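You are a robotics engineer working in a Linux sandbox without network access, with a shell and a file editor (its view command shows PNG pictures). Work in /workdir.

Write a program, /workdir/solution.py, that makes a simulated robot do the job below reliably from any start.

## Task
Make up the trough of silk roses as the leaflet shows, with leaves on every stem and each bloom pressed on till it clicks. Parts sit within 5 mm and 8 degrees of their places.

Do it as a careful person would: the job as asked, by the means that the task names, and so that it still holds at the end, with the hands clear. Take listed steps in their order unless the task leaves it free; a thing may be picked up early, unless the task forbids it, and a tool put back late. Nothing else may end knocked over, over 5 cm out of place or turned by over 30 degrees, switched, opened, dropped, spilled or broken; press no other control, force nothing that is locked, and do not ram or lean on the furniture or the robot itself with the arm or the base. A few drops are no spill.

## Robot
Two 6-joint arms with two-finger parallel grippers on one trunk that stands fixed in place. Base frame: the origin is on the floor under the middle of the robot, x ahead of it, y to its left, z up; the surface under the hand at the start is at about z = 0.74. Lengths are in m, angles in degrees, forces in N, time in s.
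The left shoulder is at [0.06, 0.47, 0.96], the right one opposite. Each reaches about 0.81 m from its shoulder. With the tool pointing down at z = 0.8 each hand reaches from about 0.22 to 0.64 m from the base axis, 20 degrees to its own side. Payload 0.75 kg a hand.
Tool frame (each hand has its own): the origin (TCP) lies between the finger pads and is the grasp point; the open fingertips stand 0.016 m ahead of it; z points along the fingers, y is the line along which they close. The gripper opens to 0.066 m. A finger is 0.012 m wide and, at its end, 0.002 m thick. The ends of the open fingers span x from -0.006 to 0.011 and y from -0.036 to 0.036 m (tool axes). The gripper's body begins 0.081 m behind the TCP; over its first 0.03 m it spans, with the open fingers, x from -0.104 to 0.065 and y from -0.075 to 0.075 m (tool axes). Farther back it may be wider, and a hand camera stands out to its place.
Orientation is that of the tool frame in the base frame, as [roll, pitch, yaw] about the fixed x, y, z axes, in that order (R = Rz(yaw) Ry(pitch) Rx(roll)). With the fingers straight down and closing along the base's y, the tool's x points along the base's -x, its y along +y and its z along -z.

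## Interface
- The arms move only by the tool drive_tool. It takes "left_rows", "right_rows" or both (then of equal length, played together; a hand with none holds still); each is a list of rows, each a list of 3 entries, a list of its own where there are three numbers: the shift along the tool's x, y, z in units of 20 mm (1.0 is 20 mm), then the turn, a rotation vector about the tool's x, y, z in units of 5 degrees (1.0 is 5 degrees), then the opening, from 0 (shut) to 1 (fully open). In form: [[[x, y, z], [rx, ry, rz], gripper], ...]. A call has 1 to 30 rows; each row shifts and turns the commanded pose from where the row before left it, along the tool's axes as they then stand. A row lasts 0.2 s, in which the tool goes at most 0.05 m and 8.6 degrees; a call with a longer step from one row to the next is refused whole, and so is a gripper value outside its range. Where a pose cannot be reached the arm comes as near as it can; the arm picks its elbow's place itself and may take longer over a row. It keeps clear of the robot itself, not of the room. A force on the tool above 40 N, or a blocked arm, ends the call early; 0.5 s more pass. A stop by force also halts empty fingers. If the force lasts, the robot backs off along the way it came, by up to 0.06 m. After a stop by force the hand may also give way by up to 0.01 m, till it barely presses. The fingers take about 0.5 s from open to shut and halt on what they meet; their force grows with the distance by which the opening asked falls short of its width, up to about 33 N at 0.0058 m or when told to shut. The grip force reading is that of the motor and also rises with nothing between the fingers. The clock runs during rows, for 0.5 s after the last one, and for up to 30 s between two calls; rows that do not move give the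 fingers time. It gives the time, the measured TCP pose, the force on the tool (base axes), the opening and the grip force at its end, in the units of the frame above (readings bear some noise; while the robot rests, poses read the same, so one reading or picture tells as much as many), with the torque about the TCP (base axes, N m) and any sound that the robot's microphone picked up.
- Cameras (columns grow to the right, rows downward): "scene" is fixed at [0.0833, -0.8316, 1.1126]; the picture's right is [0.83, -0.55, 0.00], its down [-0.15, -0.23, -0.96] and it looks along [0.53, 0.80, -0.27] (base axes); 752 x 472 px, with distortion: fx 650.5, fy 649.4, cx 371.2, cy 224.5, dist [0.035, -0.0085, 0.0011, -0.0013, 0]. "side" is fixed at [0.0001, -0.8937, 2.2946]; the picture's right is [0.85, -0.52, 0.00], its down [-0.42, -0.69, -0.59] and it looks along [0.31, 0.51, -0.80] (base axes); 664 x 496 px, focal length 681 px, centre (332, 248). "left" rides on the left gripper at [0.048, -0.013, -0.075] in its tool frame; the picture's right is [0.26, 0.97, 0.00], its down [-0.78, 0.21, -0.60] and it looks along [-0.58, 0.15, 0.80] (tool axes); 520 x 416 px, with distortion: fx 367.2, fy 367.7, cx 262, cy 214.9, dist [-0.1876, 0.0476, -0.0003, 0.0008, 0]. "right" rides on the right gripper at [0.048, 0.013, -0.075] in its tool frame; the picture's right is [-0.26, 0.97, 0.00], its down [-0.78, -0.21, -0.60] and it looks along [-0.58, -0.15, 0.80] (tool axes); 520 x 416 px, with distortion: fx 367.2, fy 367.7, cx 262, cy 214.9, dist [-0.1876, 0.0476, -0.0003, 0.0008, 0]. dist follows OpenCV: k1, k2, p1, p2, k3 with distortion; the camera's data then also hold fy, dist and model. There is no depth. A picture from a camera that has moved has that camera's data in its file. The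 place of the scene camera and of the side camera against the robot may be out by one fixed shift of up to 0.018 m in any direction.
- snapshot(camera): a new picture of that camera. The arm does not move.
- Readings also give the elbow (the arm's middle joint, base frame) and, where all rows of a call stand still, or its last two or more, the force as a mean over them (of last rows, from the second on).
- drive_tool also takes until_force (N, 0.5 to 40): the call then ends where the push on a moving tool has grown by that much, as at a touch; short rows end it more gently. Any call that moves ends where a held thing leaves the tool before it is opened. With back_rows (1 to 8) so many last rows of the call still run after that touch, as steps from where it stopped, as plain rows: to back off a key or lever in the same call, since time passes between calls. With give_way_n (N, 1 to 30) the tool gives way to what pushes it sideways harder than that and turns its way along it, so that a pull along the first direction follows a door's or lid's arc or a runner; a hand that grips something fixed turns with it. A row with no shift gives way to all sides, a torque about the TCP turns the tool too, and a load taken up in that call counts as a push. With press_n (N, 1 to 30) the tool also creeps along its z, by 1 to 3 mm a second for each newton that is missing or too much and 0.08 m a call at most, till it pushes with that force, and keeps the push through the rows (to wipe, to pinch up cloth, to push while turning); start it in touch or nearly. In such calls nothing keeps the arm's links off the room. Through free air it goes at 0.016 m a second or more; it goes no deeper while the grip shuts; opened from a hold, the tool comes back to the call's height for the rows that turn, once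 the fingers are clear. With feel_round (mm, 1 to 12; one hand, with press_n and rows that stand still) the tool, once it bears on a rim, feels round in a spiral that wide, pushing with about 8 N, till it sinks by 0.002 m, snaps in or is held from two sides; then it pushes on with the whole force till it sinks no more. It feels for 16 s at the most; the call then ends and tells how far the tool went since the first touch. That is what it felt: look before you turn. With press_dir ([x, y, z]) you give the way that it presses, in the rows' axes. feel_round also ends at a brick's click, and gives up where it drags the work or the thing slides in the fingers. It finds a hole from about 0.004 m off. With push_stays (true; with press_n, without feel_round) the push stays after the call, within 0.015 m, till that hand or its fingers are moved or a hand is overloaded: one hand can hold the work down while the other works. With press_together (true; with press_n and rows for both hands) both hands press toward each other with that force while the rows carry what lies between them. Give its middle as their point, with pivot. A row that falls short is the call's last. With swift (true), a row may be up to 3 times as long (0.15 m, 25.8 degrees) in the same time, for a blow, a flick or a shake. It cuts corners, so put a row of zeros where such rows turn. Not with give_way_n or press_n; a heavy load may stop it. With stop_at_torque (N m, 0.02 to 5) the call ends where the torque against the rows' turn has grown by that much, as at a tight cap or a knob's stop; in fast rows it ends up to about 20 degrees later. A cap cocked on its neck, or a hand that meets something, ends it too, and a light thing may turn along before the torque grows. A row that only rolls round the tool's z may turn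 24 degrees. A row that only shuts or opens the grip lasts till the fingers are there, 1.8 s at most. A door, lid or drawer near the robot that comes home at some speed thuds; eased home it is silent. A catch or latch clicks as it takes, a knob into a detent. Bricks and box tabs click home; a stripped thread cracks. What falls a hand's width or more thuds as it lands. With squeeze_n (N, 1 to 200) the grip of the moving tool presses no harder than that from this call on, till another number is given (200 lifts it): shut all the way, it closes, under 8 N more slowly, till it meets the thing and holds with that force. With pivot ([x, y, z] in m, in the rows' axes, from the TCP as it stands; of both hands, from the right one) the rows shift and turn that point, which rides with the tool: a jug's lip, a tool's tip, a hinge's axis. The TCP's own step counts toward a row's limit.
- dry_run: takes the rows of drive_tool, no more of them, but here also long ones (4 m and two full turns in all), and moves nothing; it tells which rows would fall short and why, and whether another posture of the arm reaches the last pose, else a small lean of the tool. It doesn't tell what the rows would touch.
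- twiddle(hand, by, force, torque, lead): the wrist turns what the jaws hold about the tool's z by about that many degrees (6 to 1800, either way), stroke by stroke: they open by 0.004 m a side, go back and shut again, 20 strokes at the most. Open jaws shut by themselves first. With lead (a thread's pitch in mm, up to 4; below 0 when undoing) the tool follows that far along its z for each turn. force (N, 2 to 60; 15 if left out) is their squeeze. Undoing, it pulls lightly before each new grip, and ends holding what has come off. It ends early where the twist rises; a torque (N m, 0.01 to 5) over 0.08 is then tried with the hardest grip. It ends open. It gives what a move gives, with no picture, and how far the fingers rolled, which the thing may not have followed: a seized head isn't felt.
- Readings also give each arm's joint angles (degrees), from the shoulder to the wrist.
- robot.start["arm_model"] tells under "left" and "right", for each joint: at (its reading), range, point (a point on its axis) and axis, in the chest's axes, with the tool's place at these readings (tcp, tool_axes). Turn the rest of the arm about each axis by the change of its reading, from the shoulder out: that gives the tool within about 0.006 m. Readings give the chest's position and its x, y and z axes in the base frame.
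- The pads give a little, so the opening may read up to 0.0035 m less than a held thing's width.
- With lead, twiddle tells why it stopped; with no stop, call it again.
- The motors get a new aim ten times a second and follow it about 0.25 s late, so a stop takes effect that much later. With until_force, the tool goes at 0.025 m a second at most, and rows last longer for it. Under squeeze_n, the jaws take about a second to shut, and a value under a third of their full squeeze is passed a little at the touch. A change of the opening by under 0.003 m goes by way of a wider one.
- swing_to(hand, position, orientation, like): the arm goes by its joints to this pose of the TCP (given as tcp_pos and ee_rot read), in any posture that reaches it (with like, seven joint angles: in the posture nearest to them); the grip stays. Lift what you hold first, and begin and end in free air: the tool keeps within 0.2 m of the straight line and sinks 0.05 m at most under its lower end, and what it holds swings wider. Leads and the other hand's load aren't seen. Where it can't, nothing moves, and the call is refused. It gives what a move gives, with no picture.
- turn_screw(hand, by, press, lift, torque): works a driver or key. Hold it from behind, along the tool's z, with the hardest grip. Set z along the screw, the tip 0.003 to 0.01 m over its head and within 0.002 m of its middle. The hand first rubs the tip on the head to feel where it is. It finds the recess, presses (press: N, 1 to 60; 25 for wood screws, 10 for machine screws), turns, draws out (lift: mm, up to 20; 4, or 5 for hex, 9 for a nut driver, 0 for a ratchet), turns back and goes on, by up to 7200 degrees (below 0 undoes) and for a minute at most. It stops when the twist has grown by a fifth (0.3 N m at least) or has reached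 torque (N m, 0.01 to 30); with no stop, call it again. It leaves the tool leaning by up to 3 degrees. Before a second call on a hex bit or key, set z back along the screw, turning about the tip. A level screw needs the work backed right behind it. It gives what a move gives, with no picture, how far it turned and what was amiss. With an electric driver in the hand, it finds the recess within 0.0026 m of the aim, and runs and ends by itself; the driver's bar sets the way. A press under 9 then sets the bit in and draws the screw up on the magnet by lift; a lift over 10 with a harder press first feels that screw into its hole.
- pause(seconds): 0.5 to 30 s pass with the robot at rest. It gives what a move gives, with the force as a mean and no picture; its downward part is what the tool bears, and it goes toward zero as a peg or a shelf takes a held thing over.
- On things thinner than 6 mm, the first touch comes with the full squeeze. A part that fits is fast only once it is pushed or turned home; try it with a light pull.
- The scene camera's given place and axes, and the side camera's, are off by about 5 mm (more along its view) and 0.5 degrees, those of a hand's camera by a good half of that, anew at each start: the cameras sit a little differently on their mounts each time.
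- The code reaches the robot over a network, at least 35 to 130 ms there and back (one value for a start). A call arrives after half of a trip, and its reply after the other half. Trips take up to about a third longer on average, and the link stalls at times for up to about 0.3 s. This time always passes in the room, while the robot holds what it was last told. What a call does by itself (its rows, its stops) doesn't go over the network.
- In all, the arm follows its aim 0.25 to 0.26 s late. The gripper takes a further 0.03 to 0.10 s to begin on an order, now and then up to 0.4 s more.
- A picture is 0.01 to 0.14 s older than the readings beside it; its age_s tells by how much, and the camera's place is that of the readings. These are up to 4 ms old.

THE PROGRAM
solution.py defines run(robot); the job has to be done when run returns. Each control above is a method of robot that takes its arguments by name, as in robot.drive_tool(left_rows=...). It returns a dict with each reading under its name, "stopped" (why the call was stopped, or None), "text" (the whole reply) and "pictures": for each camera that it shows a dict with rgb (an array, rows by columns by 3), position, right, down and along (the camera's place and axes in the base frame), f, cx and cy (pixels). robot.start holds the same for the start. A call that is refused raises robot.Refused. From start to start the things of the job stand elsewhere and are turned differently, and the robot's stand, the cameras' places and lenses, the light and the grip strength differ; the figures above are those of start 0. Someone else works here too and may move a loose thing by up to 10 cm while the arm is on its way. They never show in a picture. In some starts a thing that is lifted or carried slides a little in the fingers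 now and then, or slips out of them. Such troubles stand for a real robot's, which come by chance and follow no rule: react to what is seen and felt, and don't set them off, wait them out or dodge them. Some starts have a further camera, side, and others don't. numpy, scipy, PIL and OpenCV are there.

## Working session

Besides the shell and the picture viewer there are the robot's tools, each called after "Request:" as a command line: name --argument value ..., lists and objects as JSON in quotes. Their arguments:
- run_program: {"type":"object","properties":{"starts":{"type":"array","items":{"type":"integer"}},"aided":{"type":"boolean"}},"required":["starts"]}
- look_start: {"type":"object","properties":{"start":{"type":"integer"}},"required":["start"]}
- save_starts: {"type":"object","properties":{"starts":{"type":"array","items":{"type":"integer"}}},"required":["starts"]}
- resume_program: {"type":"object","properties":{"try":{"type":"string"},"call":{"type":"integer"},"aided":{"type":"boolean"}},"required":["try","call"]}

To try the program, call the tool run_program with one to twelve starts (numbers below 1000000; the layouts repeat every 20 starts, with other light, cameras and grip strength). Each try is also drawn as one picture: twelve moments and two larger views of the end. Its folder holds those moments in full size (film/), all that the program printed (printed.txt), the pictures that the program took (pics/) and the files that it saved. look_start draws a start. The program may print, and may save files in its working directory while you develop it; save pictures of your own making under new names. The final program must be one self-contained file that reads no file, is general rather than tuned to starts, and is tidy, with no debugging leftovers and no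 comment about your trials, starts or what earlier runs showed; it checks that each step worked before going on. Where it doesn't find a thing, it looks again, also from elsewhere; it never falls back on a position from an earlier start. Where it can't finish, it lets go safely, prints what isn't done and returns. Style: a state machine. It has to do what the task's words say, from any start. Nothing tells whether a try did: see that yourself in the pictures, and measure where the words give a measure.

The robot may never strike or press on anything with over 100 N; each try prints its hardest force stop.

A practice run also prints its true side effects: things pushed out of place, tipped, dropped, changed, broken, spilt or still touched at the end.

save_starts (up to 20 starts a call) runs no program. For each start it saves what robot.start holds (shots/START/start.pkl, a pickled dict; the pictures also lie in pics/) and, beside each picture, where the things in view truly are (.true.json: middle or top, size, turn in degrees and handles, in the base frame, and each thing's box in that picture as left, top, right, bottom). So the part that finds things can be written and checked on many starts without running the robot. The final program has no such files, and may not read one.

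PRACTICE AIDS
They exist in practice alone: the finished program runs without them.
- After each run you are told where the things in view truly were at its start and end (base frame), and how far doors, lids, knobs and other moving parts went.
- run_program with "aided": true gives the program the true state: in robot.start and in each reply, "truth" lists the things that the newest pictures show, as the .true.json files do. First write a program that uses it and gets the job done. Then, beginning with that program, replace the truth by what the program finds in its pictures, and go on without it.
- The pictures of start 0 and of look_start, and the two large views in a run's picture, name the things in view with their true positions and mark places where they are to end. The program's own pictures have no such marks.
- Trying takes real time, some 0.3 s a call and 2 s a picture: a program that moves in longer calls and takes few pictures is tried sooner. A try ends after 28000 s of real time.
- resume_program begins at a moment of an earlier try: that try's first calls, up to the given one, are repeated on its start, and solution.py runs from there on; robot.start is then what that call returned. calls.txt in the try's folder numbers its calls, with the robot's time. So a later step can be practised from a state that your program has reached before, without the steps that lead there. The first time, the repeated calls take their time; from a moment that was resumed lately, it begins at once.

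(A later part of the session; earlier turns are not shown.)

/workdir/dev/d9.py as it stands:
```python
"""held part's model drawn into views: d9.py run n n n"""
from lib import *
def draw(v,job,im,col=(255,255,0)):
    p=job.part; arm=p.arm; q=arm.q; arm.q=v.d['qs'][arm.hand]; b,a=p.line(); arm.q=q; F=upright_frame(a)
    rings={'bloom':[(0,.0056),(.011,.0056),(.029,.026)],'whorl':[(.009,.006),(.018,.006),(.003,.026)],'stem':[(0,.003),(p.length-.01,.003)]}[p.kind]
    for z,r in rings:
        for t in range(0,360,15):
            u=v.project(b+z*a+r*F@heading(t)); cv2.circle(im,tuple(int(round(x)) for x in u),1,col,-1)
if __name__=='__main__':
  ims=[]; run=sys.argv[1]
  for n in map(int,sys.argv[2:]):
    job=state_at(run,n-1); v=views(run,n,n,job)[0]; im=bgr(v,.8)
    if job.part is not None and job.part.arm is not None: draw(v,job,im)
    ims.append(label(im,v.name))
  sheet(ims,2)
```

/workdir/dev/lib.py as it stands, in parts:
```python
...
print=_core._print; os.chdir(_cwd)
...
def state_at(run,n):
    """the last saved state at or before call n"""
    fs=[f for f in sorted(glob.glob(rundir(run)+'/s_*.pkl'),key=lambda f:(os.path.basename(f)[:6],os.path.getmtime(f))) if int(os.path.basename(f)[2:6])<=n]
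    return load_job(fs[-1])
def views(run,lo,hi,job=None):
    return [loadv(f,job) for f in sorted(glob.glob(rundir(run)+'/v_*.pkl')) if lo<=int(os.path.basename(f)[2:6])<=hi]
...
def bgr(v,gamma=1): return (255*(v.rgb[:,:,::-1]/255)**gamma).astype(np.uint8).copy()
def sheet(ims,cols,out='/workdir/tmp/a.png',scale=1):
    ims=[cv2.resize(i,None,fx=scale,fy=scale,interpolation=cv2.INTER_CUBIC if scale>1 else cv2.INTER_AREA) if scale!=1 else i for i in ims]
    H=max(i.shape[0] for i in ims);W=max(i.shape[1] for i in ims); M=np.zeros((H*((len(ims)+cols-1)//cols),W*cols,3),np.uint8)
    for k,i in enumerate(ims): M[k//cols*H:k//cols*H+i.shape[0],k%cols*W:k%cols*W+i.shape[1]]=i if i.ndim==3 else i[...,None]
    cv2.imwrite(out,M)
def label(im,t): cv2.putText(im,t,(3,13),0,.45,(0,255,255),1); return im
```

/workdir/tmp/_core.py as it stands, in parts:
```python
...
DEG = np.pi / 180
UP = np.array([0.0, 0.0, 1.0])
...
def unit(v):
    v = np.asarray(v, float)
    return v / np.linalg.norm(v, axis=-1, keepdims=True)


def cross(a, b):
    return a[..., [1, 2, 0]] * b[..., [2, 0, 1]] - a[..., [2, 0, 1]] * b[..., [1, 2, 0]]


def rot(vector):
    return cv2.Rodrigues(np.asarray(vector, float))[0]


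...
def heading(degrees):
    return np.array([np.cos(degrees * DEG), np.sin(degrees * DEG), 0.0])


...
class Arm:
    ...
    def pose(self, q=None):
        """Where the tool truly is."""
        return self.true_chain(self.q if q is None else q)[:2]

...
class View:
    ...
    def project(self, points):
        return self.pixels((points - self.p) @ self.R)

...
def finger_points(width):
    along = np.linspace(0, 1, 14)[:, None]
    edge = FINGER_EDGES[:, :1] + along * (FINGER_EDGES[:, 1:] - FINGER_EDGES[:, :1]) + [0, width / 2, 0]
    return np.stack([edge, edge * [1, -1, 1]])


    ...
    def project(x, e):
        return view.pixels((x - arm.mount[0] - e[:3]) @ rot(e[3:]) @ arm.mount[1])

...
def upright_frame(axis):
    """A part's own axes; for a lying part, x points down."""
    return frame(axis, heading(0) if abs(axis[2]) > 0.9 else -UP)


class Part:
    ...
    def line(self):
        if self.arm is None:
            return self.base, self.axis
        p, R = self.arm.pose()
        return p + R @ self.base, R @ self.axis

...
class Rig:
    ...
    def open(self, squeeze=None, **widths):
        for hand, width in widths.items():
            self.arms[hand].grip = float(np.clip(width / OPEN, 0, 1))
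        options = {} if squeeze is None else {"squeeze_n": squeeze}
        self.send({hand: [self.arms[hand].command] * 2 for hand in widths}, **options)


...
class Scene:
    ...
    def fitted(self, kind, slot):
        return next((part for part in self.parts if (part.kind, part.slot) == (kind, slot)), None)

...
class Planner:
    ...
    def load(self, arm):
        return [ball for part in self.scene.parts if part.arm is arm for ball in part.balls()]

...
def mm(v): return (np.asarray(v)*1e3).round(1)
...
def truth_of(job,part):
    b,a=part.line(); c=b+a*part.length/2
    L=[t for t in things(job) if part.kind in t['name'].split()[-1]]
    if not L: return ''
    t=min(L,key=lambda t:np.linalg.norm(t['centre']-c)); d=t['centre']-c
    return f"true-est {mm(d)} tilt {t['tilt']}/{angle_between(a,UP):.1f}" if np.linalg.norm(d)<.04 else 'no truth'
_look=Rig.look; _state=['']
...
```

```bash
cd /workdir; for s in 118 119 121; do echo == $s; grep "verify->.* bloom" runs/024_start$s/log.txt | sed 's/ cpu [0-9.]*//; s/ t=[0-9]*//; s/true-est//g; s/tilt//g' | tail -n +7 | cut -c1-150 | head -22; done; for d in runs/024_*; do echo -n "${d: -3}:$(grep -c 'straighten->release' $d/log.txt) "; done
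```

```text
== 118
735 verify->straighten bloom 0 views 2 top off [ 1.6  3.6 -0.1] foot [-0.8  0.6] bias [0. 0.]  [ 0.1  0.  -0.7]  2/1.9 | no truth
752 verify->straighten bloom 0 views 2 top off [-4.1  1.2 -0. ] foot [-1.4  0.7] bias [0. 0.]  [-0.2  1.  -0.7]  1/1.3 | no truth
762 verify->choose bloom 0 views 2 top off [ 1.3 -1.2 -0. ] foot [-0.3  0.1] bias [0. 0.]  [-0.   0.3 -0.8]  1/1.0 | no truth
762 verify->straighten bloom 1 views 2 top off [ 3.5 -3.5 -0.1] foot [-0.6  0.4] bias [0. 0.]  [-0.9  0.2 -0.7]  2/2.2 |  [-1.5  0.6  1.3]  2/2.2
782 verify->choose bloom 1 views 3 top off [-0.4 -0.4 -0. ] foot [-0.1 -0.2] bias [0. 0.]  [-1.5  1.1 -0.8]  0/0.1 |  [-2.3  1.3  1.2]  0/0.1
786 verify->choose bloom 2 views 2 top off [-1.1  1.4 -0. ] foot [-0.8  1. ] bias [0. 0.]  [-0.8  0.7 -0.8]  0/0.1 | no truth
790 verify->straighten bloom 3 views 2 top off [ 4.3 -4.6 -0.1] foot [-0.4  0.6] bias [0. 0.]  [-0.6  0.6 -0.7]  2/2.3 | no truth
809 verify->straighten bloom 3 views 3 top off [ 4.1  1.5 -0.1] foot [ 0.1 -0.3] bias [0. 0.]  [-0.7  0.4 -0.7]  2/1.4 | no truth
827 verify->straighten bloom 3 views 3 top off [-2.9 -1.4 -0. ] foot [-0.7  0.2] bias [-1.3 -0.5]  [-0.2  0.4 -0.8]  1/0.9 | no truth
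844 verify->straighten bloom 3 views 3 top off [-5.  -3.4 -0.1] foot [-0.4 -0.2] bias [-0.4 -0. ]  [-1.5  0.5 -0.7]  2/1.8 | no truth
862 verify->straighten bloom 3 views 3 top off [-4.3 -4.  -0.1] foot [-0.4 -0.3] bias [1.2 1.1]  [-0.7  0.8 -0.7]  2/1.7 | no truth
881 verify->straighten bloom 3 views 3 top off [-4.7 -2.9 -0.1] foot [-0.4 -0.2] bias [1.5 1.5]  [-0.5  1.3 -0.7]  2/1.6 | no truth
899 verify->choose bloom 3 views 3 top off [-3.1 -4.2 -0.1] foot [-0.4 -0.4] bias [0. 0.]  [-1.3  1.  -0.7]  2/1.5 | no truth
903 verify->straighten bloom 4 views 2 top off [-5.4  4.4 -0.1] foot [-1.2  0.1] bias [0. 0.]  [ 0.1  0.9 -0.7]  2/2.3 | no truth
922 verify->choose bloom 4 views 3 top off [-0.8 -0.4 -0. ] foot [-0.5  0.4] bias [0. 0.]  [-0.3  0.9 -0.8]  0/0.3 | no truth
926 verify->straighten bloom 5 views 2 top off [ 1.4 -3.  -0.1] foot [-1.   0.2] bias [0. 0.]  [ 0.   1.  -0.7]  2/1.9 |  [2.4 0.2 1.3]  2/1.9
943 verify->straighten bloom 5 views 3 top off [-3.3  2.3 -0.1] foot [-0.8  0.4] bias [0. 0.]  [-0.2  0.7 -0.7]  1/1.5 |  [0.5 0.5 1.3]  1/1.5
960 verify->choose bloom 5 views 3 top off [ 1.2 -0.6 -0. ] foot [ 0.2 -0.2] bias [0. 0.]  [-0.6  1.2 -0.8]  1/0.5 |  [0.7 0.5 1.2]  1/0.5
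964 verify->choose bloom 0 views 2 top off [ 1.3 -1.2 -0. ] foot [-0.3  0.1] bias [0. 0.]  [-0.   0.3 -0.8]  1/1.0 | no truth
968 verify->straighten bloom 1 views 2 top off [-1.3 -3.6 -0. ] foot [-1.   0.3] bias [0. 0.]  [-0.6  0.3 -0.7]  2/1.5 |  [-1.5  0.8  1.3]  2/1.5
987 verify->straighten bloom 1 views 3 top off [-3.5 -2.5 -0.1] foot [-0.4 -0.3] bias [0. 0.]  [-1.   1.1 -0.7]  2/1.4 |  [-2.   0.5  1.3]  2/1.4
1003 verify->straighten bloom 1 views 3 top off [-4.1 -2.8 -0.1] foot [-0.4 -0.2] bias [1.1 0.8]  [-0.7  1.2 -0.7]  2/1.7 |  [-2.3  0.9  1.3]  2/1.7
== 119
673 verify->straighten bloom 0 views 2 top off [-1.5 -2.8 -0. ] foot [0.4 0. ] bias [0. 0.]  [-0.6  0.1 -0.8]  2/1.6 | no truth
692 verify->choose bloom 0 views 2 top off [-0.2  1.1 -0. ] foot [ 0.2 -0.1] bias [0. 0.]  [-0.1  0.5 -0.8]  0/0.6 | no truth
692 verify->straighten bloom 1 views 2 top off [ 4.6 -1.4 -0.1] foot [ 0.8 -0.1] bias [0. 0.]  [-0.4 -0.4 -0.7]  2/1.5 |  [-0.9 -0.6  1.3]  2/1.5
711 verify->straighten bloom 1 views 3 top off [ 4.4 -3.9 -0.1] foot [ 0.8 -0.5] bias [0. 0.]  [-0.3 -0.1 -0.7]  2/1.9 |  [-0.7  0.1  1.3]  2/1.9
727 verify->straighten bloom 1 views 3 top off [ 0.2 -3.3 -0. ] foot [ 0.2 -0.4] bias [-1.4  1.3]  [-0.2  0.6 -0.8]  1/1.1 |  [-1.2  0.4  1.3]  1/1.1
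745 verify->straighten bloom 1 views 3 top off [-3.4  1.2 -0. ] foot [-0.4  0.2] bias [-1.5  1.5]  [ 0.7  0.3 -0.8]  1/1.2 |  [-1.4  0.7  1.3]  1/1.2
764 verify->straighten bloom 1 views 3 top off [-3.5  1.6 -0. ] foot [-0.2  0.6] bias [-0.4  1.1]  [ 0.6 -0.1 -0.8]  2/1.3 |  [-1.3  0.3  1.3]  2/1.3
782 verify->choose bloom 1 views 3 top off [-0.  1. -0.] foot [0.2 0.2] bias [0. 0.]  [-0.1  0.4 -0.8]  1/0.3 |  [-1.   0.9  1.2]  1/0.3
786 verify->straighten bloom 2 views 2 top off [ 2.1  2.8 -0. ] foot [1.4 0.4] bias [0. 0.]  [-0.6 -0.5 -0.8]  1/0.8 | no truth
804 verify->straighten bloom 2 views 3 top off [-4.5  0.4 -0.1] foot [-0.1  0.4] bias [0. 0.]  [ 1.1 -0.5 -0.7]  2/1.4 | no truth
823 verify->straighten bloom 2 views 3 top off [-4.4  4.7 -0.1] foot [-0.3  0.6] bias [ 1.4 -0.1]  [ 1.1 -0.5 -0.7]  2/1.9 | no truth
842 verify->straighten bloom 2 views 3 top off [-3.  -4.6 -0.1] foot [ 0.1 -0.1] bias [ 1.5 -1.5]  [ 0.3  0.1 -0.7]  2/1.7 | no truth
861 verify->straighten bloom 2 views 3 top off [ 1.1  3.9 -0. ] foot [0.3 0.5] bias [ 1.5 -0. ]  [ 0.4 -0.1 -0.8]  1/1.1 | no truth
878 verify->straighten bloom 2 views 3 top off [ 1.   4.1 -0. ] foot [0.2 0.4] bias [ 1.2 -1.3]  [ 0.5 -0.  -0.7]  1/1.2 | no truth
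897 verify->choose bloom 2 views 3 top off [ 4.9  0.2 -0.1] foot [ 0.6 -0. ] bias [0. 0.]  [ 0.5 -0.1 -0.7]  1/1.4 | no truth
901 verify->straighten bloom 3 views 2 top off [-4.2 -3.  -0.1] foot [ 0.7 -0.4] bias [0. 0.]  [ 0.5 -0.5 -0.7]  2/1.8 | no truth
918 verify->straighten bloom 3 views 3 top off [-3.7 -4.6 -0.1] foot [0.2 0.2] bias [0. 0.]  [ 0.6 -0.1 -0.7]  2/2.0 | no truth
934 verify->straighten bloom 3 views 3 top off [-3.9  2.8 -0.1] foot [-0.1  0.6] bias [1.2 1.5]  [ 0.8 -0.6 -0.7]  2/1.4 | no truth
952 verify->straighten bloom 3 views 3 top off [-3.6 -4.1 -0.1] foot [0.2 0.1] bias [1.5 0.6]  [ 0.5 -0.3 -0.7]  2/1.8 | no truth
972 verify->straighten bloom 3 views 3 top off [-3.9  3.1 -0.1] foot [0.1 0.7] bias [1.5 1.5]  [ 0.7  0.2 -0.7]  2/1.5 | no truth
989 verify->straighten bloom 3 views 3 top off [-3.3 -3.4 -0.1] foot [0.1 0. ] bias [1.5 0.5]  [ 0.5 -0.5 -0.7]  2/1.6 | no truth
1008 verify->choose bloom 3 views 3 top off [-3.8  4.7 -0.1] foot [-0.2  0.6] bias [0. 0.]  [ 0.8 -0.5 -0.7]  2/1.7 | no truth
== 121
714 verify->choose bloom 0 views 2 top off [ 0.4  0.6 -0. ] foot [-0.5 -0.1] bias [0. 0.]  [-0.7 -0.3 -0.8]  1/0.6 | no truth
718 verify->straighten bloom 1 views 2 top off [ 3.4 -4.2 -0.1] foot [-0.7 -0.8] bias [0. 0.]  [-0.8  0.1 -0.7]  2/2.0 |  [-1.4 -0.7  1.3]  2/2.0
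738 verify->straighten bloom 1 views 3 top off [ 3.7 -3.1 -0.1] foot [-0.2 -1.4] bias [0. 0.]  [-1.3 -0.  -0.7]  2/1.6 |  [-2.7  0.1  1.3]  2/1.6
755 verify->straighten bloom 1 views 3 top off [-1.8 -2.3 -0. ] foot [-1.  -1.1] bias [-1.2  1. ]  [-0.4  0.5 -0.8]  1/0.6 |  [-1.9  0.3  1.2]  1/0.6
772 verify->straighten bloom 1 views 3 top off [-3.9  0.8 -0. ] foot [-1.  -0.3] bias [-0.6  1.5]  [-0.5 -0.3 -0.7]  2/1.2 |  [-2.6 -0.   1.3]  2/1.2
792 verify->straighten bloom 1 views 3 top off [-3.8 -3.5 -0.1] foot [-0.8 -0.7] bias [0.6 1.2]  [-0.7 -0.2 -0.7]  2/1.6 |  [-2.8  0.6  1.3]  2/1.6
811 verify->straighten bloom 1 views 3 top off [-1.2 -3.8 -0. ] foot [-0.3 -0.8] bias [1.5 1.5]  [-0.1 -0.  -0.7]  1/1.2 |  [-2.5 -0.1  1.3]  1/1.2
828 verify->choose bloom 1 views 3 top off [ 5.4  2.5 -0.1] foot [ 0.1 -0.3] bias [0. 0.]  [-0.2 -0.  -0.7]  2/2.3 |  [-2.5  0.1  1.4]  2/2.3
832 verify->straighten bloom 2 views 2 top off [ 5.8  2.9 -0.1] foot [ 0.1 -0.7] bias [0. 0.]  [-0.3 -0.  -0.7]  2/2.2 | no truth
850 verify->choose bloom 2 views 3 top off [ 1.3 -0.8 -0. ] foot [-0.5 -0.9] bias [0. 0.]  [-0.9 -0.3 -0.8]  0/0.6 | no truth
854 verify->straighten bloom 3 views 2 top off [ 4.2 -6.2 -0.1] foot [ 0.5 -0.9] bias [0. 0.]  [ 0.3  0.1 -0.7]  2/2.1 | no truth
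874 verify->straighten bloom 3 views 3 top off [ 6.5 -5.8 -0.2] foot [ 0.3 -1.2] bias [0. 0.]  [-0.6  0.1 -0.7]  2/2.5 | no truth
893 verify->choose bloom 3 views 3 top off [-2.1 -0.6 -0. ] foot [-0.6 -0.4] bias [0. 0.]  [-0.3 -0.7 -0.8]  1/0.5 | no truth
897 verify->straighten bloom 4 views 2 top off [-5.6  3.4 -0.1] foot [-0.3 -1. ] bias [0. 0.]  [ 0.2 -0.  -0.7]  2/2.6 | no truth
916 verify->straighten bloom 4 views 3 top off [ 1.4 -3.6 -0. ] foot [ 0.5 -0.8] bias [0. 0.]  [-0.3 -0.1 -0.7]  1/1.1 | no truth
935 verify->straighten bloom 4 views 3 top off [ 3.1 -1.5 -0. ] foot [ 0.5 -0.2] bias [-0.4  1.1]  [-0.  -0.4 -0.8]  2/1.1 | no truth
952 verify->straighten bloom 4 views 3 top off [ 3.2  1.5 -0. ] foot [ 0.7 -0. ] bias [-1.4  1.5]  [-0.2 -0.8 -0.7]  2/1.1 | no truth
969 verify->straighten bloom 4 views 3 top off [ 2.8  1.1 -0. ] foot [ 0.7 -0.1] bias [-1.5  1. ]  [-0.1 -0.5 -0.8]  2/1.0 | no truth
988 verify->straighten bloom 4 views 3 top off [ 2.7 -2.7 -0. ] foot [ 0.6 -0.6] bias [-1.5  0.6]  [ 0.1 -0.6 -0.7]  2/1.2 | no truth
1006 verify->choose bloom 4 views 3 top off [ 2.3  1.2 -0. ] foot [ 0.7 -0.1] bias [0. 0.]  [ 0.2 -0.6 -0.8]  1/0.8 | no truth
1010 verify->straighten bloom 5 views 2 top off [-2.9 -3.3 -0.1] foot [-1. -1.] bias [0. 0.]  [ 0.5 -0.2 -0.7]  1/1.4 |  [ 2.7 -0.7  1.3]  1/1.4
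1027 verify->straighten bloom 5 views 3 top off [-4.   0.3 -0.1] foot [-1.1 -0.3] bias [0. 0.]  [ 1.  -0.1 -0.7]  1/1.5 |  [ 3.  -0.5  1.3]  1/1.5
118:18 119:39 121:35 124:19 127:7 128:7 129:11 131:11 132:10 134:19 135:17 137:6 
```

```bash
cd /workdir/dev; cat > e1.py <<'EOF'
"""bloom's listed middle against the line through its stem and whorl, by yaw"""
from lib import *
def tru(d):
    T=d['truth']; return T.get('things',[]) if isinstance(T,dict) else T
rows=[]
for d in sorted(glob.glob('/workdir/runs/024_start*')):
    seen=set()
    for f in sorted(glob.glob(d+'/v_*verify*.pkl'))[60::2]:
        T=tru(pickle.load(open(f,'rb')))
        for b in T:
            if 'bloom' not in b['name'] or abs(b['centre'][0]-.58)>.02 or b['centre'][2]<.9: continue
            c=np.array(b['centre']); near=lambda k:[np.array(t['centre']) for t in T if t['name'].endswith(k) and np.linalg.norm(np.array(t['centre'])[:2]-c[:2])<.015]
            if near('stem') and near('whorl'):
                s,w=near('stem')[0],near('whorl')[0]; key=(b['name'],*c,*s,*w)
                if key in seen: continue
                seen.add(key); h=[t for t in T if 'holder' in t['name']]
                if not h: continue
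                hc=np.array(h[0]['centre']); slot=round((hc[1]+.15-c[1])/.06); hole=hc+heading(h[0]['yaw']+180)*(2.5-slot)*.06; hole[2]=.804
                P=np.array([hole,s,w]); k=np.polyfit(P[:,2],P[:,:2],1); off=c[:2]-(k[0]*c[2]+k[1]); rows.append((b['name'],slot,b['yaw'],*off,*(rot(UP*-b['yaw']*DEG)[:2,:2]@off),*b['size']))
for key in sorted({r[:2] for r in rows}):
    A=np.array([r[2:] for r in rows if r[:2]==key]); print(key,len(A),'yaw',A[:,0].mean().round(),A[:,0].std().round(),'world off',mm(A[:,1:3].mean(0)),'own frame',mm(A[:,3:5].mean(0)),'sd',mm(A[:,3:5].std(0)),'size',A[:,5:].mean(0))
EOF
python e1.py; cd ..; for s in 111 121 129 131 132 127; do grep -A40 "choose->pick.*'pink', 2" runs/024_start$s/log.txt 2>/dev/null| grep "align->press\|press->" | head -6 | sed 's/ cpu [0-9.]*//; s/ t=[0-9]*//' | cut -c1-140; echo; done
```

```text
('cream rose bloom', 5) 3 yaw -100.0 6.0 world off [ 0.9 -0.8] own frame [0.6 1.1] sd [0.2 0.1] size [0.048 0.052 0.041]
('red rose bloom', 1) 5 yaw 75.0 10.0 world off [-1.3  0.4] own frame [-0.1  1.4] sd [0.2 0.7] size [0.048 0.052 0.041]

606 align->press w 0.0102 hold [-1.1 -0.2  0.9] dip -12.5 no truth views 2
611 press->align w 0.0102 hold [-1.1 -0.2  0.9] dip -12.5  depth [ 0.6 -0.5 -0.3]
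612 align->press w 0.0102 hold [-1.5 -0.3  1.1] dip -12.5 no truth views 2
617 press->align w 0.0102 hold [-1.5 -0.3  1.1] dip -12.5  depth [ 0.5  1.  -0.8]
618 align->press w 0.0102 hold [-2.  -0.5  1.5] dip -12.5 no truth views 2
623 press->align w 0.0102 hold [-2.  -0.5  1.5] dip -12.5  depth [ 1.2 -0.1 -1. ]

643 align->press w 0.0101 hold [-1.8 -0.4  1.2] dip -12.1 no truth views 2
650 press->align w 0.0101 hold [-1.8 -0.4  1.2] dip -12.1  depth [ 0.4  1.5 -0.4]
651 align->press w 0.0101 hold [-2.6 -0.8  2.5] dip -12.2 no truth views 2
657 press->align w 0.0101 hold [-2.6 -0.8  2.5] dip -12.2  depth [ 1.5  0.6 -1.5]
658 align->press w 0.0101 hold [-2.3 -0.7  2.2] dip -12.3 no truth views 2
664 press->align w 0.0101 hold [-2.3 -0.7  2.2] dip -12.3  depth [3.1 1.  8.2]

624 align->press w 0.0102 hold [-1.4  0.2 -0.5] dip -12.0 no truth views 2
631 press->align w 0.0102 hold [-1.4  0.2 -0.5] dip -12.0  depth [ 0.9  1.1 -0. ]
632 align->press w 0.0102 hold [-0.8  0.3 -0.7] dip -12.2 no truth views 2
639 press->align w 0.0102 hold [-0.8  0.3 -0.7] dip -12.2  depth [2.1 1.3 0.2]
640 align->press w 0.0102 hold [-1.   0.4 -1.1] dip -11.8 no truth views 2
647 press->align w 0.0102 hold [-1.   0.4 -1.1] dip -11.8  depth [ 1.6 -2.   0.6]

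591 align->press w 0.0101 hold [-1.8 -0.4  0.7] dip -12.1 no truth views 2
597 press->release w 0.0101 hold [-1.8 -0.4  0.7] dip -12.1  depth [-0.4  0.9  5.7]
618 align->press w 0.0485 hold [ 0.9 -0.  -1.6] dip 34.9 no truth views 3
626 press->release w 0.0485 hold [ 0.9 -0.  -1.6] dip 34.9  depth [-2.3  0.9  8.6]

617 align->press w 0.0102 hold [-1.   0.  -0.7] dip -12.0 no truth views 2
624 press->release w 0.0102 hold [-1.   0.  -0.7] dip -12.0  depth [ 0.1 -0.8  8.3]
648 align->press w 0.049 hold [-0.9 -1.9  1.6] dip 34.7 no truth views 2
655 press->release w 0.049 hold [-0.9 -1.9  1.6] dip 34.7  depth [-1.  -0.1  8.1]
```

```bash
cd /workdir/dev; grep -A14 "choose->pick.*'cream', 5" ../runs/024_start118/log.txt | cut -c1-170; python d10.py 024.118 497 507; cp ../tmp/a.png ../tmp/b.png; python d10.py 024.128 494 502;  python -c "
import cv2,numpy as np
cv2.imwrite('/workdir/tmp/a.png',np.vstack([cv2.imread('/workdir/tmp/b.png'),cv2.imread('/workdir/tmp/a.png')]))"
```

```text
479 choose->pick t=871 cpu 0.9 ('bloom', 'cream', 5) cost 2.0 from [ 0.622 -0.235] right dip 66 spin 51 pass False q [ 18.  41.  72.  16.  47. -46.]
479 pick->approach t=888 cpu 0.4 w 0.0508 hold [ 0.3  0.  -0.7] dip 65.8 
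486 approach->align t=900 cpu 0.6 spin 46 [ 62.  45.  56. -44.  41.  60.] [ 31.  39.  46.   5.  70. -19.]
490 align->press t=909 cpu 0.2 w 0.0508 hold [-1.1 -7.  -1.8] dip 66.5 true-est [-5.4  3.   0.1] tilt 6/0.4 views 2
497 press->align t=914 cpu 0.0 w 0.0508 hold [-1.1 -7.  -1.8] dip 66.5  depth [ 0.4 -0.1 15.1]
500 align->press t=923 cpu 0.2 w 0.0508 hold [-1.  -7.  -2.2] dip 67.3 true-est [-5.5  2.3 -0.6] tilt 7/1.8 views 2
507 press->align t=929 cpu 0.1 w 0.0508 hold [-1.  -7.  -2.2] dip 67.3  depth [ 1.9 -0.2 14.4]
510 align->press t=934 cpu 0.2 w 0.0508 hold [-0.3 -5.8 -2.5] dip 67.3 true-est [-3.6  2.4 -0.5] tilt 7/2.1 views 2
514 press->align t=941 cpu 0.1 w 0.0508 hold [-0.3 -5.8 -2.5] dip 67.3  depth [ 2.9 -2.1 15.1]
518 align->press t=950 cpu 0.2 w 0.0508 hold [-0.3 -5.8 -2.6] dip 67.4 true-est [-3.8  2.1 -0.9] tilt 7/2.2 views 2
PRINT press: the cream bloom won't go home
525 press->recover t=952 cpu 0.0 w 0.0508 hold [-0.3 -5.8 -2.6] dip 67.4  depth [-3.4 -3.5 -1.7]
526 recover->approach t=962 cpu 0.2 w 0.0508 hold [-0.3 -5.8 -2.6] dip 67.4 
531 approach->align t=968 cpu 0.3 spin 46 [ 62.  47.  53. -43.  42.  59.] [ 32.  41.  43.   4.  72. -20.]
533 align->press t=975 cpu 0.2 w 0.0508 hold [-0.2 -5.8 -2.6] dip 67.5 true-est [-4.2  2.5 -0.3] tilt 7/2.2 views 2
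497 0492_align_left top-trough [ 1.5  0.3 98.1] dist 0.228 bearing -22
497 0493_align_right top-trough [ 1.5  0.3 98.1] dist 0.116 bearing 29
507 0502_align_left top-trough [ 4.5 -0.9 97.9] dist 0.224 bearing -22
507 0503_align_right top-trough [ 4.5 -0.9 97.9] dist 0.116 bearing 31
494 0489_align_left top-trough [-0.6 -0.5 98. ] dist 0.224 bearing -23
494 0490_align_right top-trough [-0.6 -0.5 98. ] dist 0.113 bearing 27
502 0497_align_left top-trough [-1.2 -0.7 98. ] dist 0.222 bearing -23
502 0498_align_right top-trough [-1.2 -0.7 98. ] dist 0.114 bearing 25
```

View /workdir/tmp/a.png

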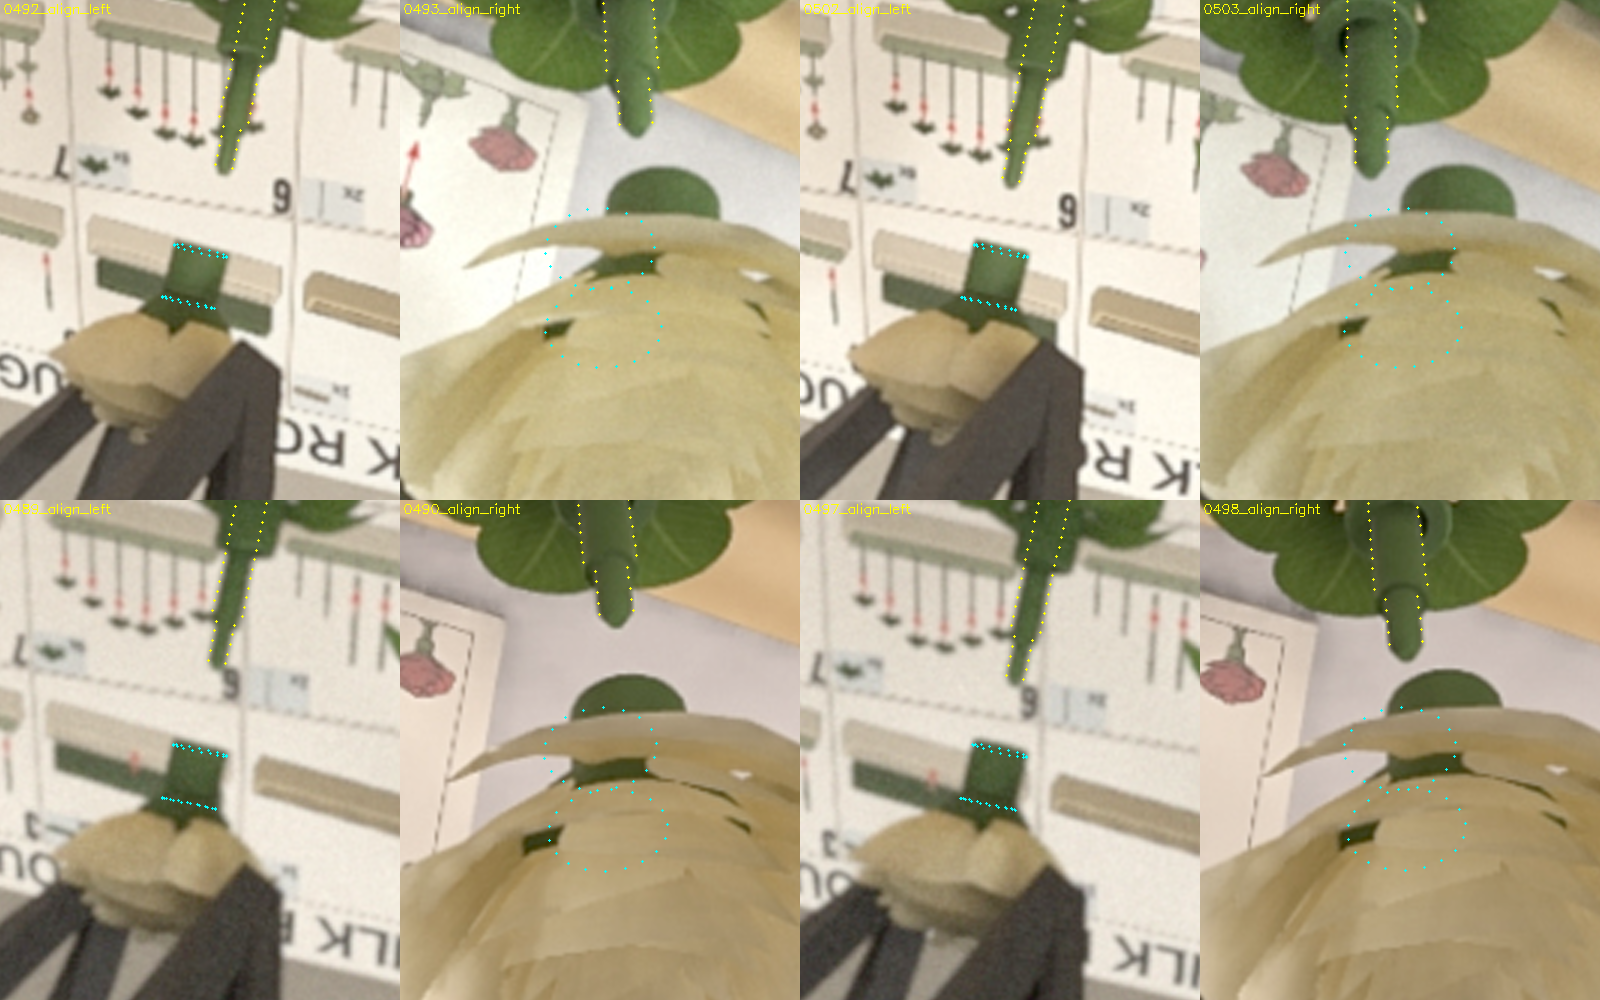

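```bash
cd /workdir/dev; cat > d12.py <<'EOF'
from lib import *
ims=[]
for r,n in [x.split(':') for x in sys.argv[1:]]:
    n=int(n); job=state_at(r,n); kind,_,slot=job.steps[0]; stem=job.scene.fitted('stem',slot)
    for v in [v for v in views(r,n-9,n,job) if 'align' in v.name][-2:]:
        own=v.arm is job.part.arm; Z=2 if own else 5; im=cv2.resize(bgr(v,.55),None,fx=Z,fy=Z,interpolation=cv2.INTER_CUBIC)
        P=lambda x: tuple(int(round(c)) for c in (v.project(x)+.5)*Z-.5)
        p=job.part; arm=p.arm; q=arm.q; arm.q=v.d['qs'][arm.hand]; b,a=p.line(); tp,tR=arm.pose(); arm.q=q; F=upright_frame(a); side=unit(cross(a,v.p-b))
        for t in range(0,360,20): cv2.circle(im,P(b+.0056*F@heading(t)),1,(255,255,0),-1)
        if not own:
            for z in np.arange(0,.03,.001): cv2.circle(im,P(b+z*a),1,(255,255,0),-1)
            for x in finger_points(arm.width).reshape(-1,3): cv2.circle(im,P(tp+tR@x),1,(0,0,255),-1)
        for z in np.arange(stem.length,.1,-.002):
            rr=.003 if z<stem.length-.0099 else .0018
            for s in(-1,1): cv2.circle(im,P(stem.base+z*stem.axis+s*rr*side),1,(0,255,255),-1)
        c=np.clip(np.array(P(b)),[200,170],np.array(im.shape[1::-1])-[200,170]); ims.append(label(im[c[1]-170:c[1]+170,c[0]-200:c[0]+200].copy(),r+' '+v.name))
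sheet(ims,4)
EOF
python d12.py 024.121:611 024.129:650 024.131:631 024.132:597 024.127:624 024.121:623
```

```text
(no output)
```

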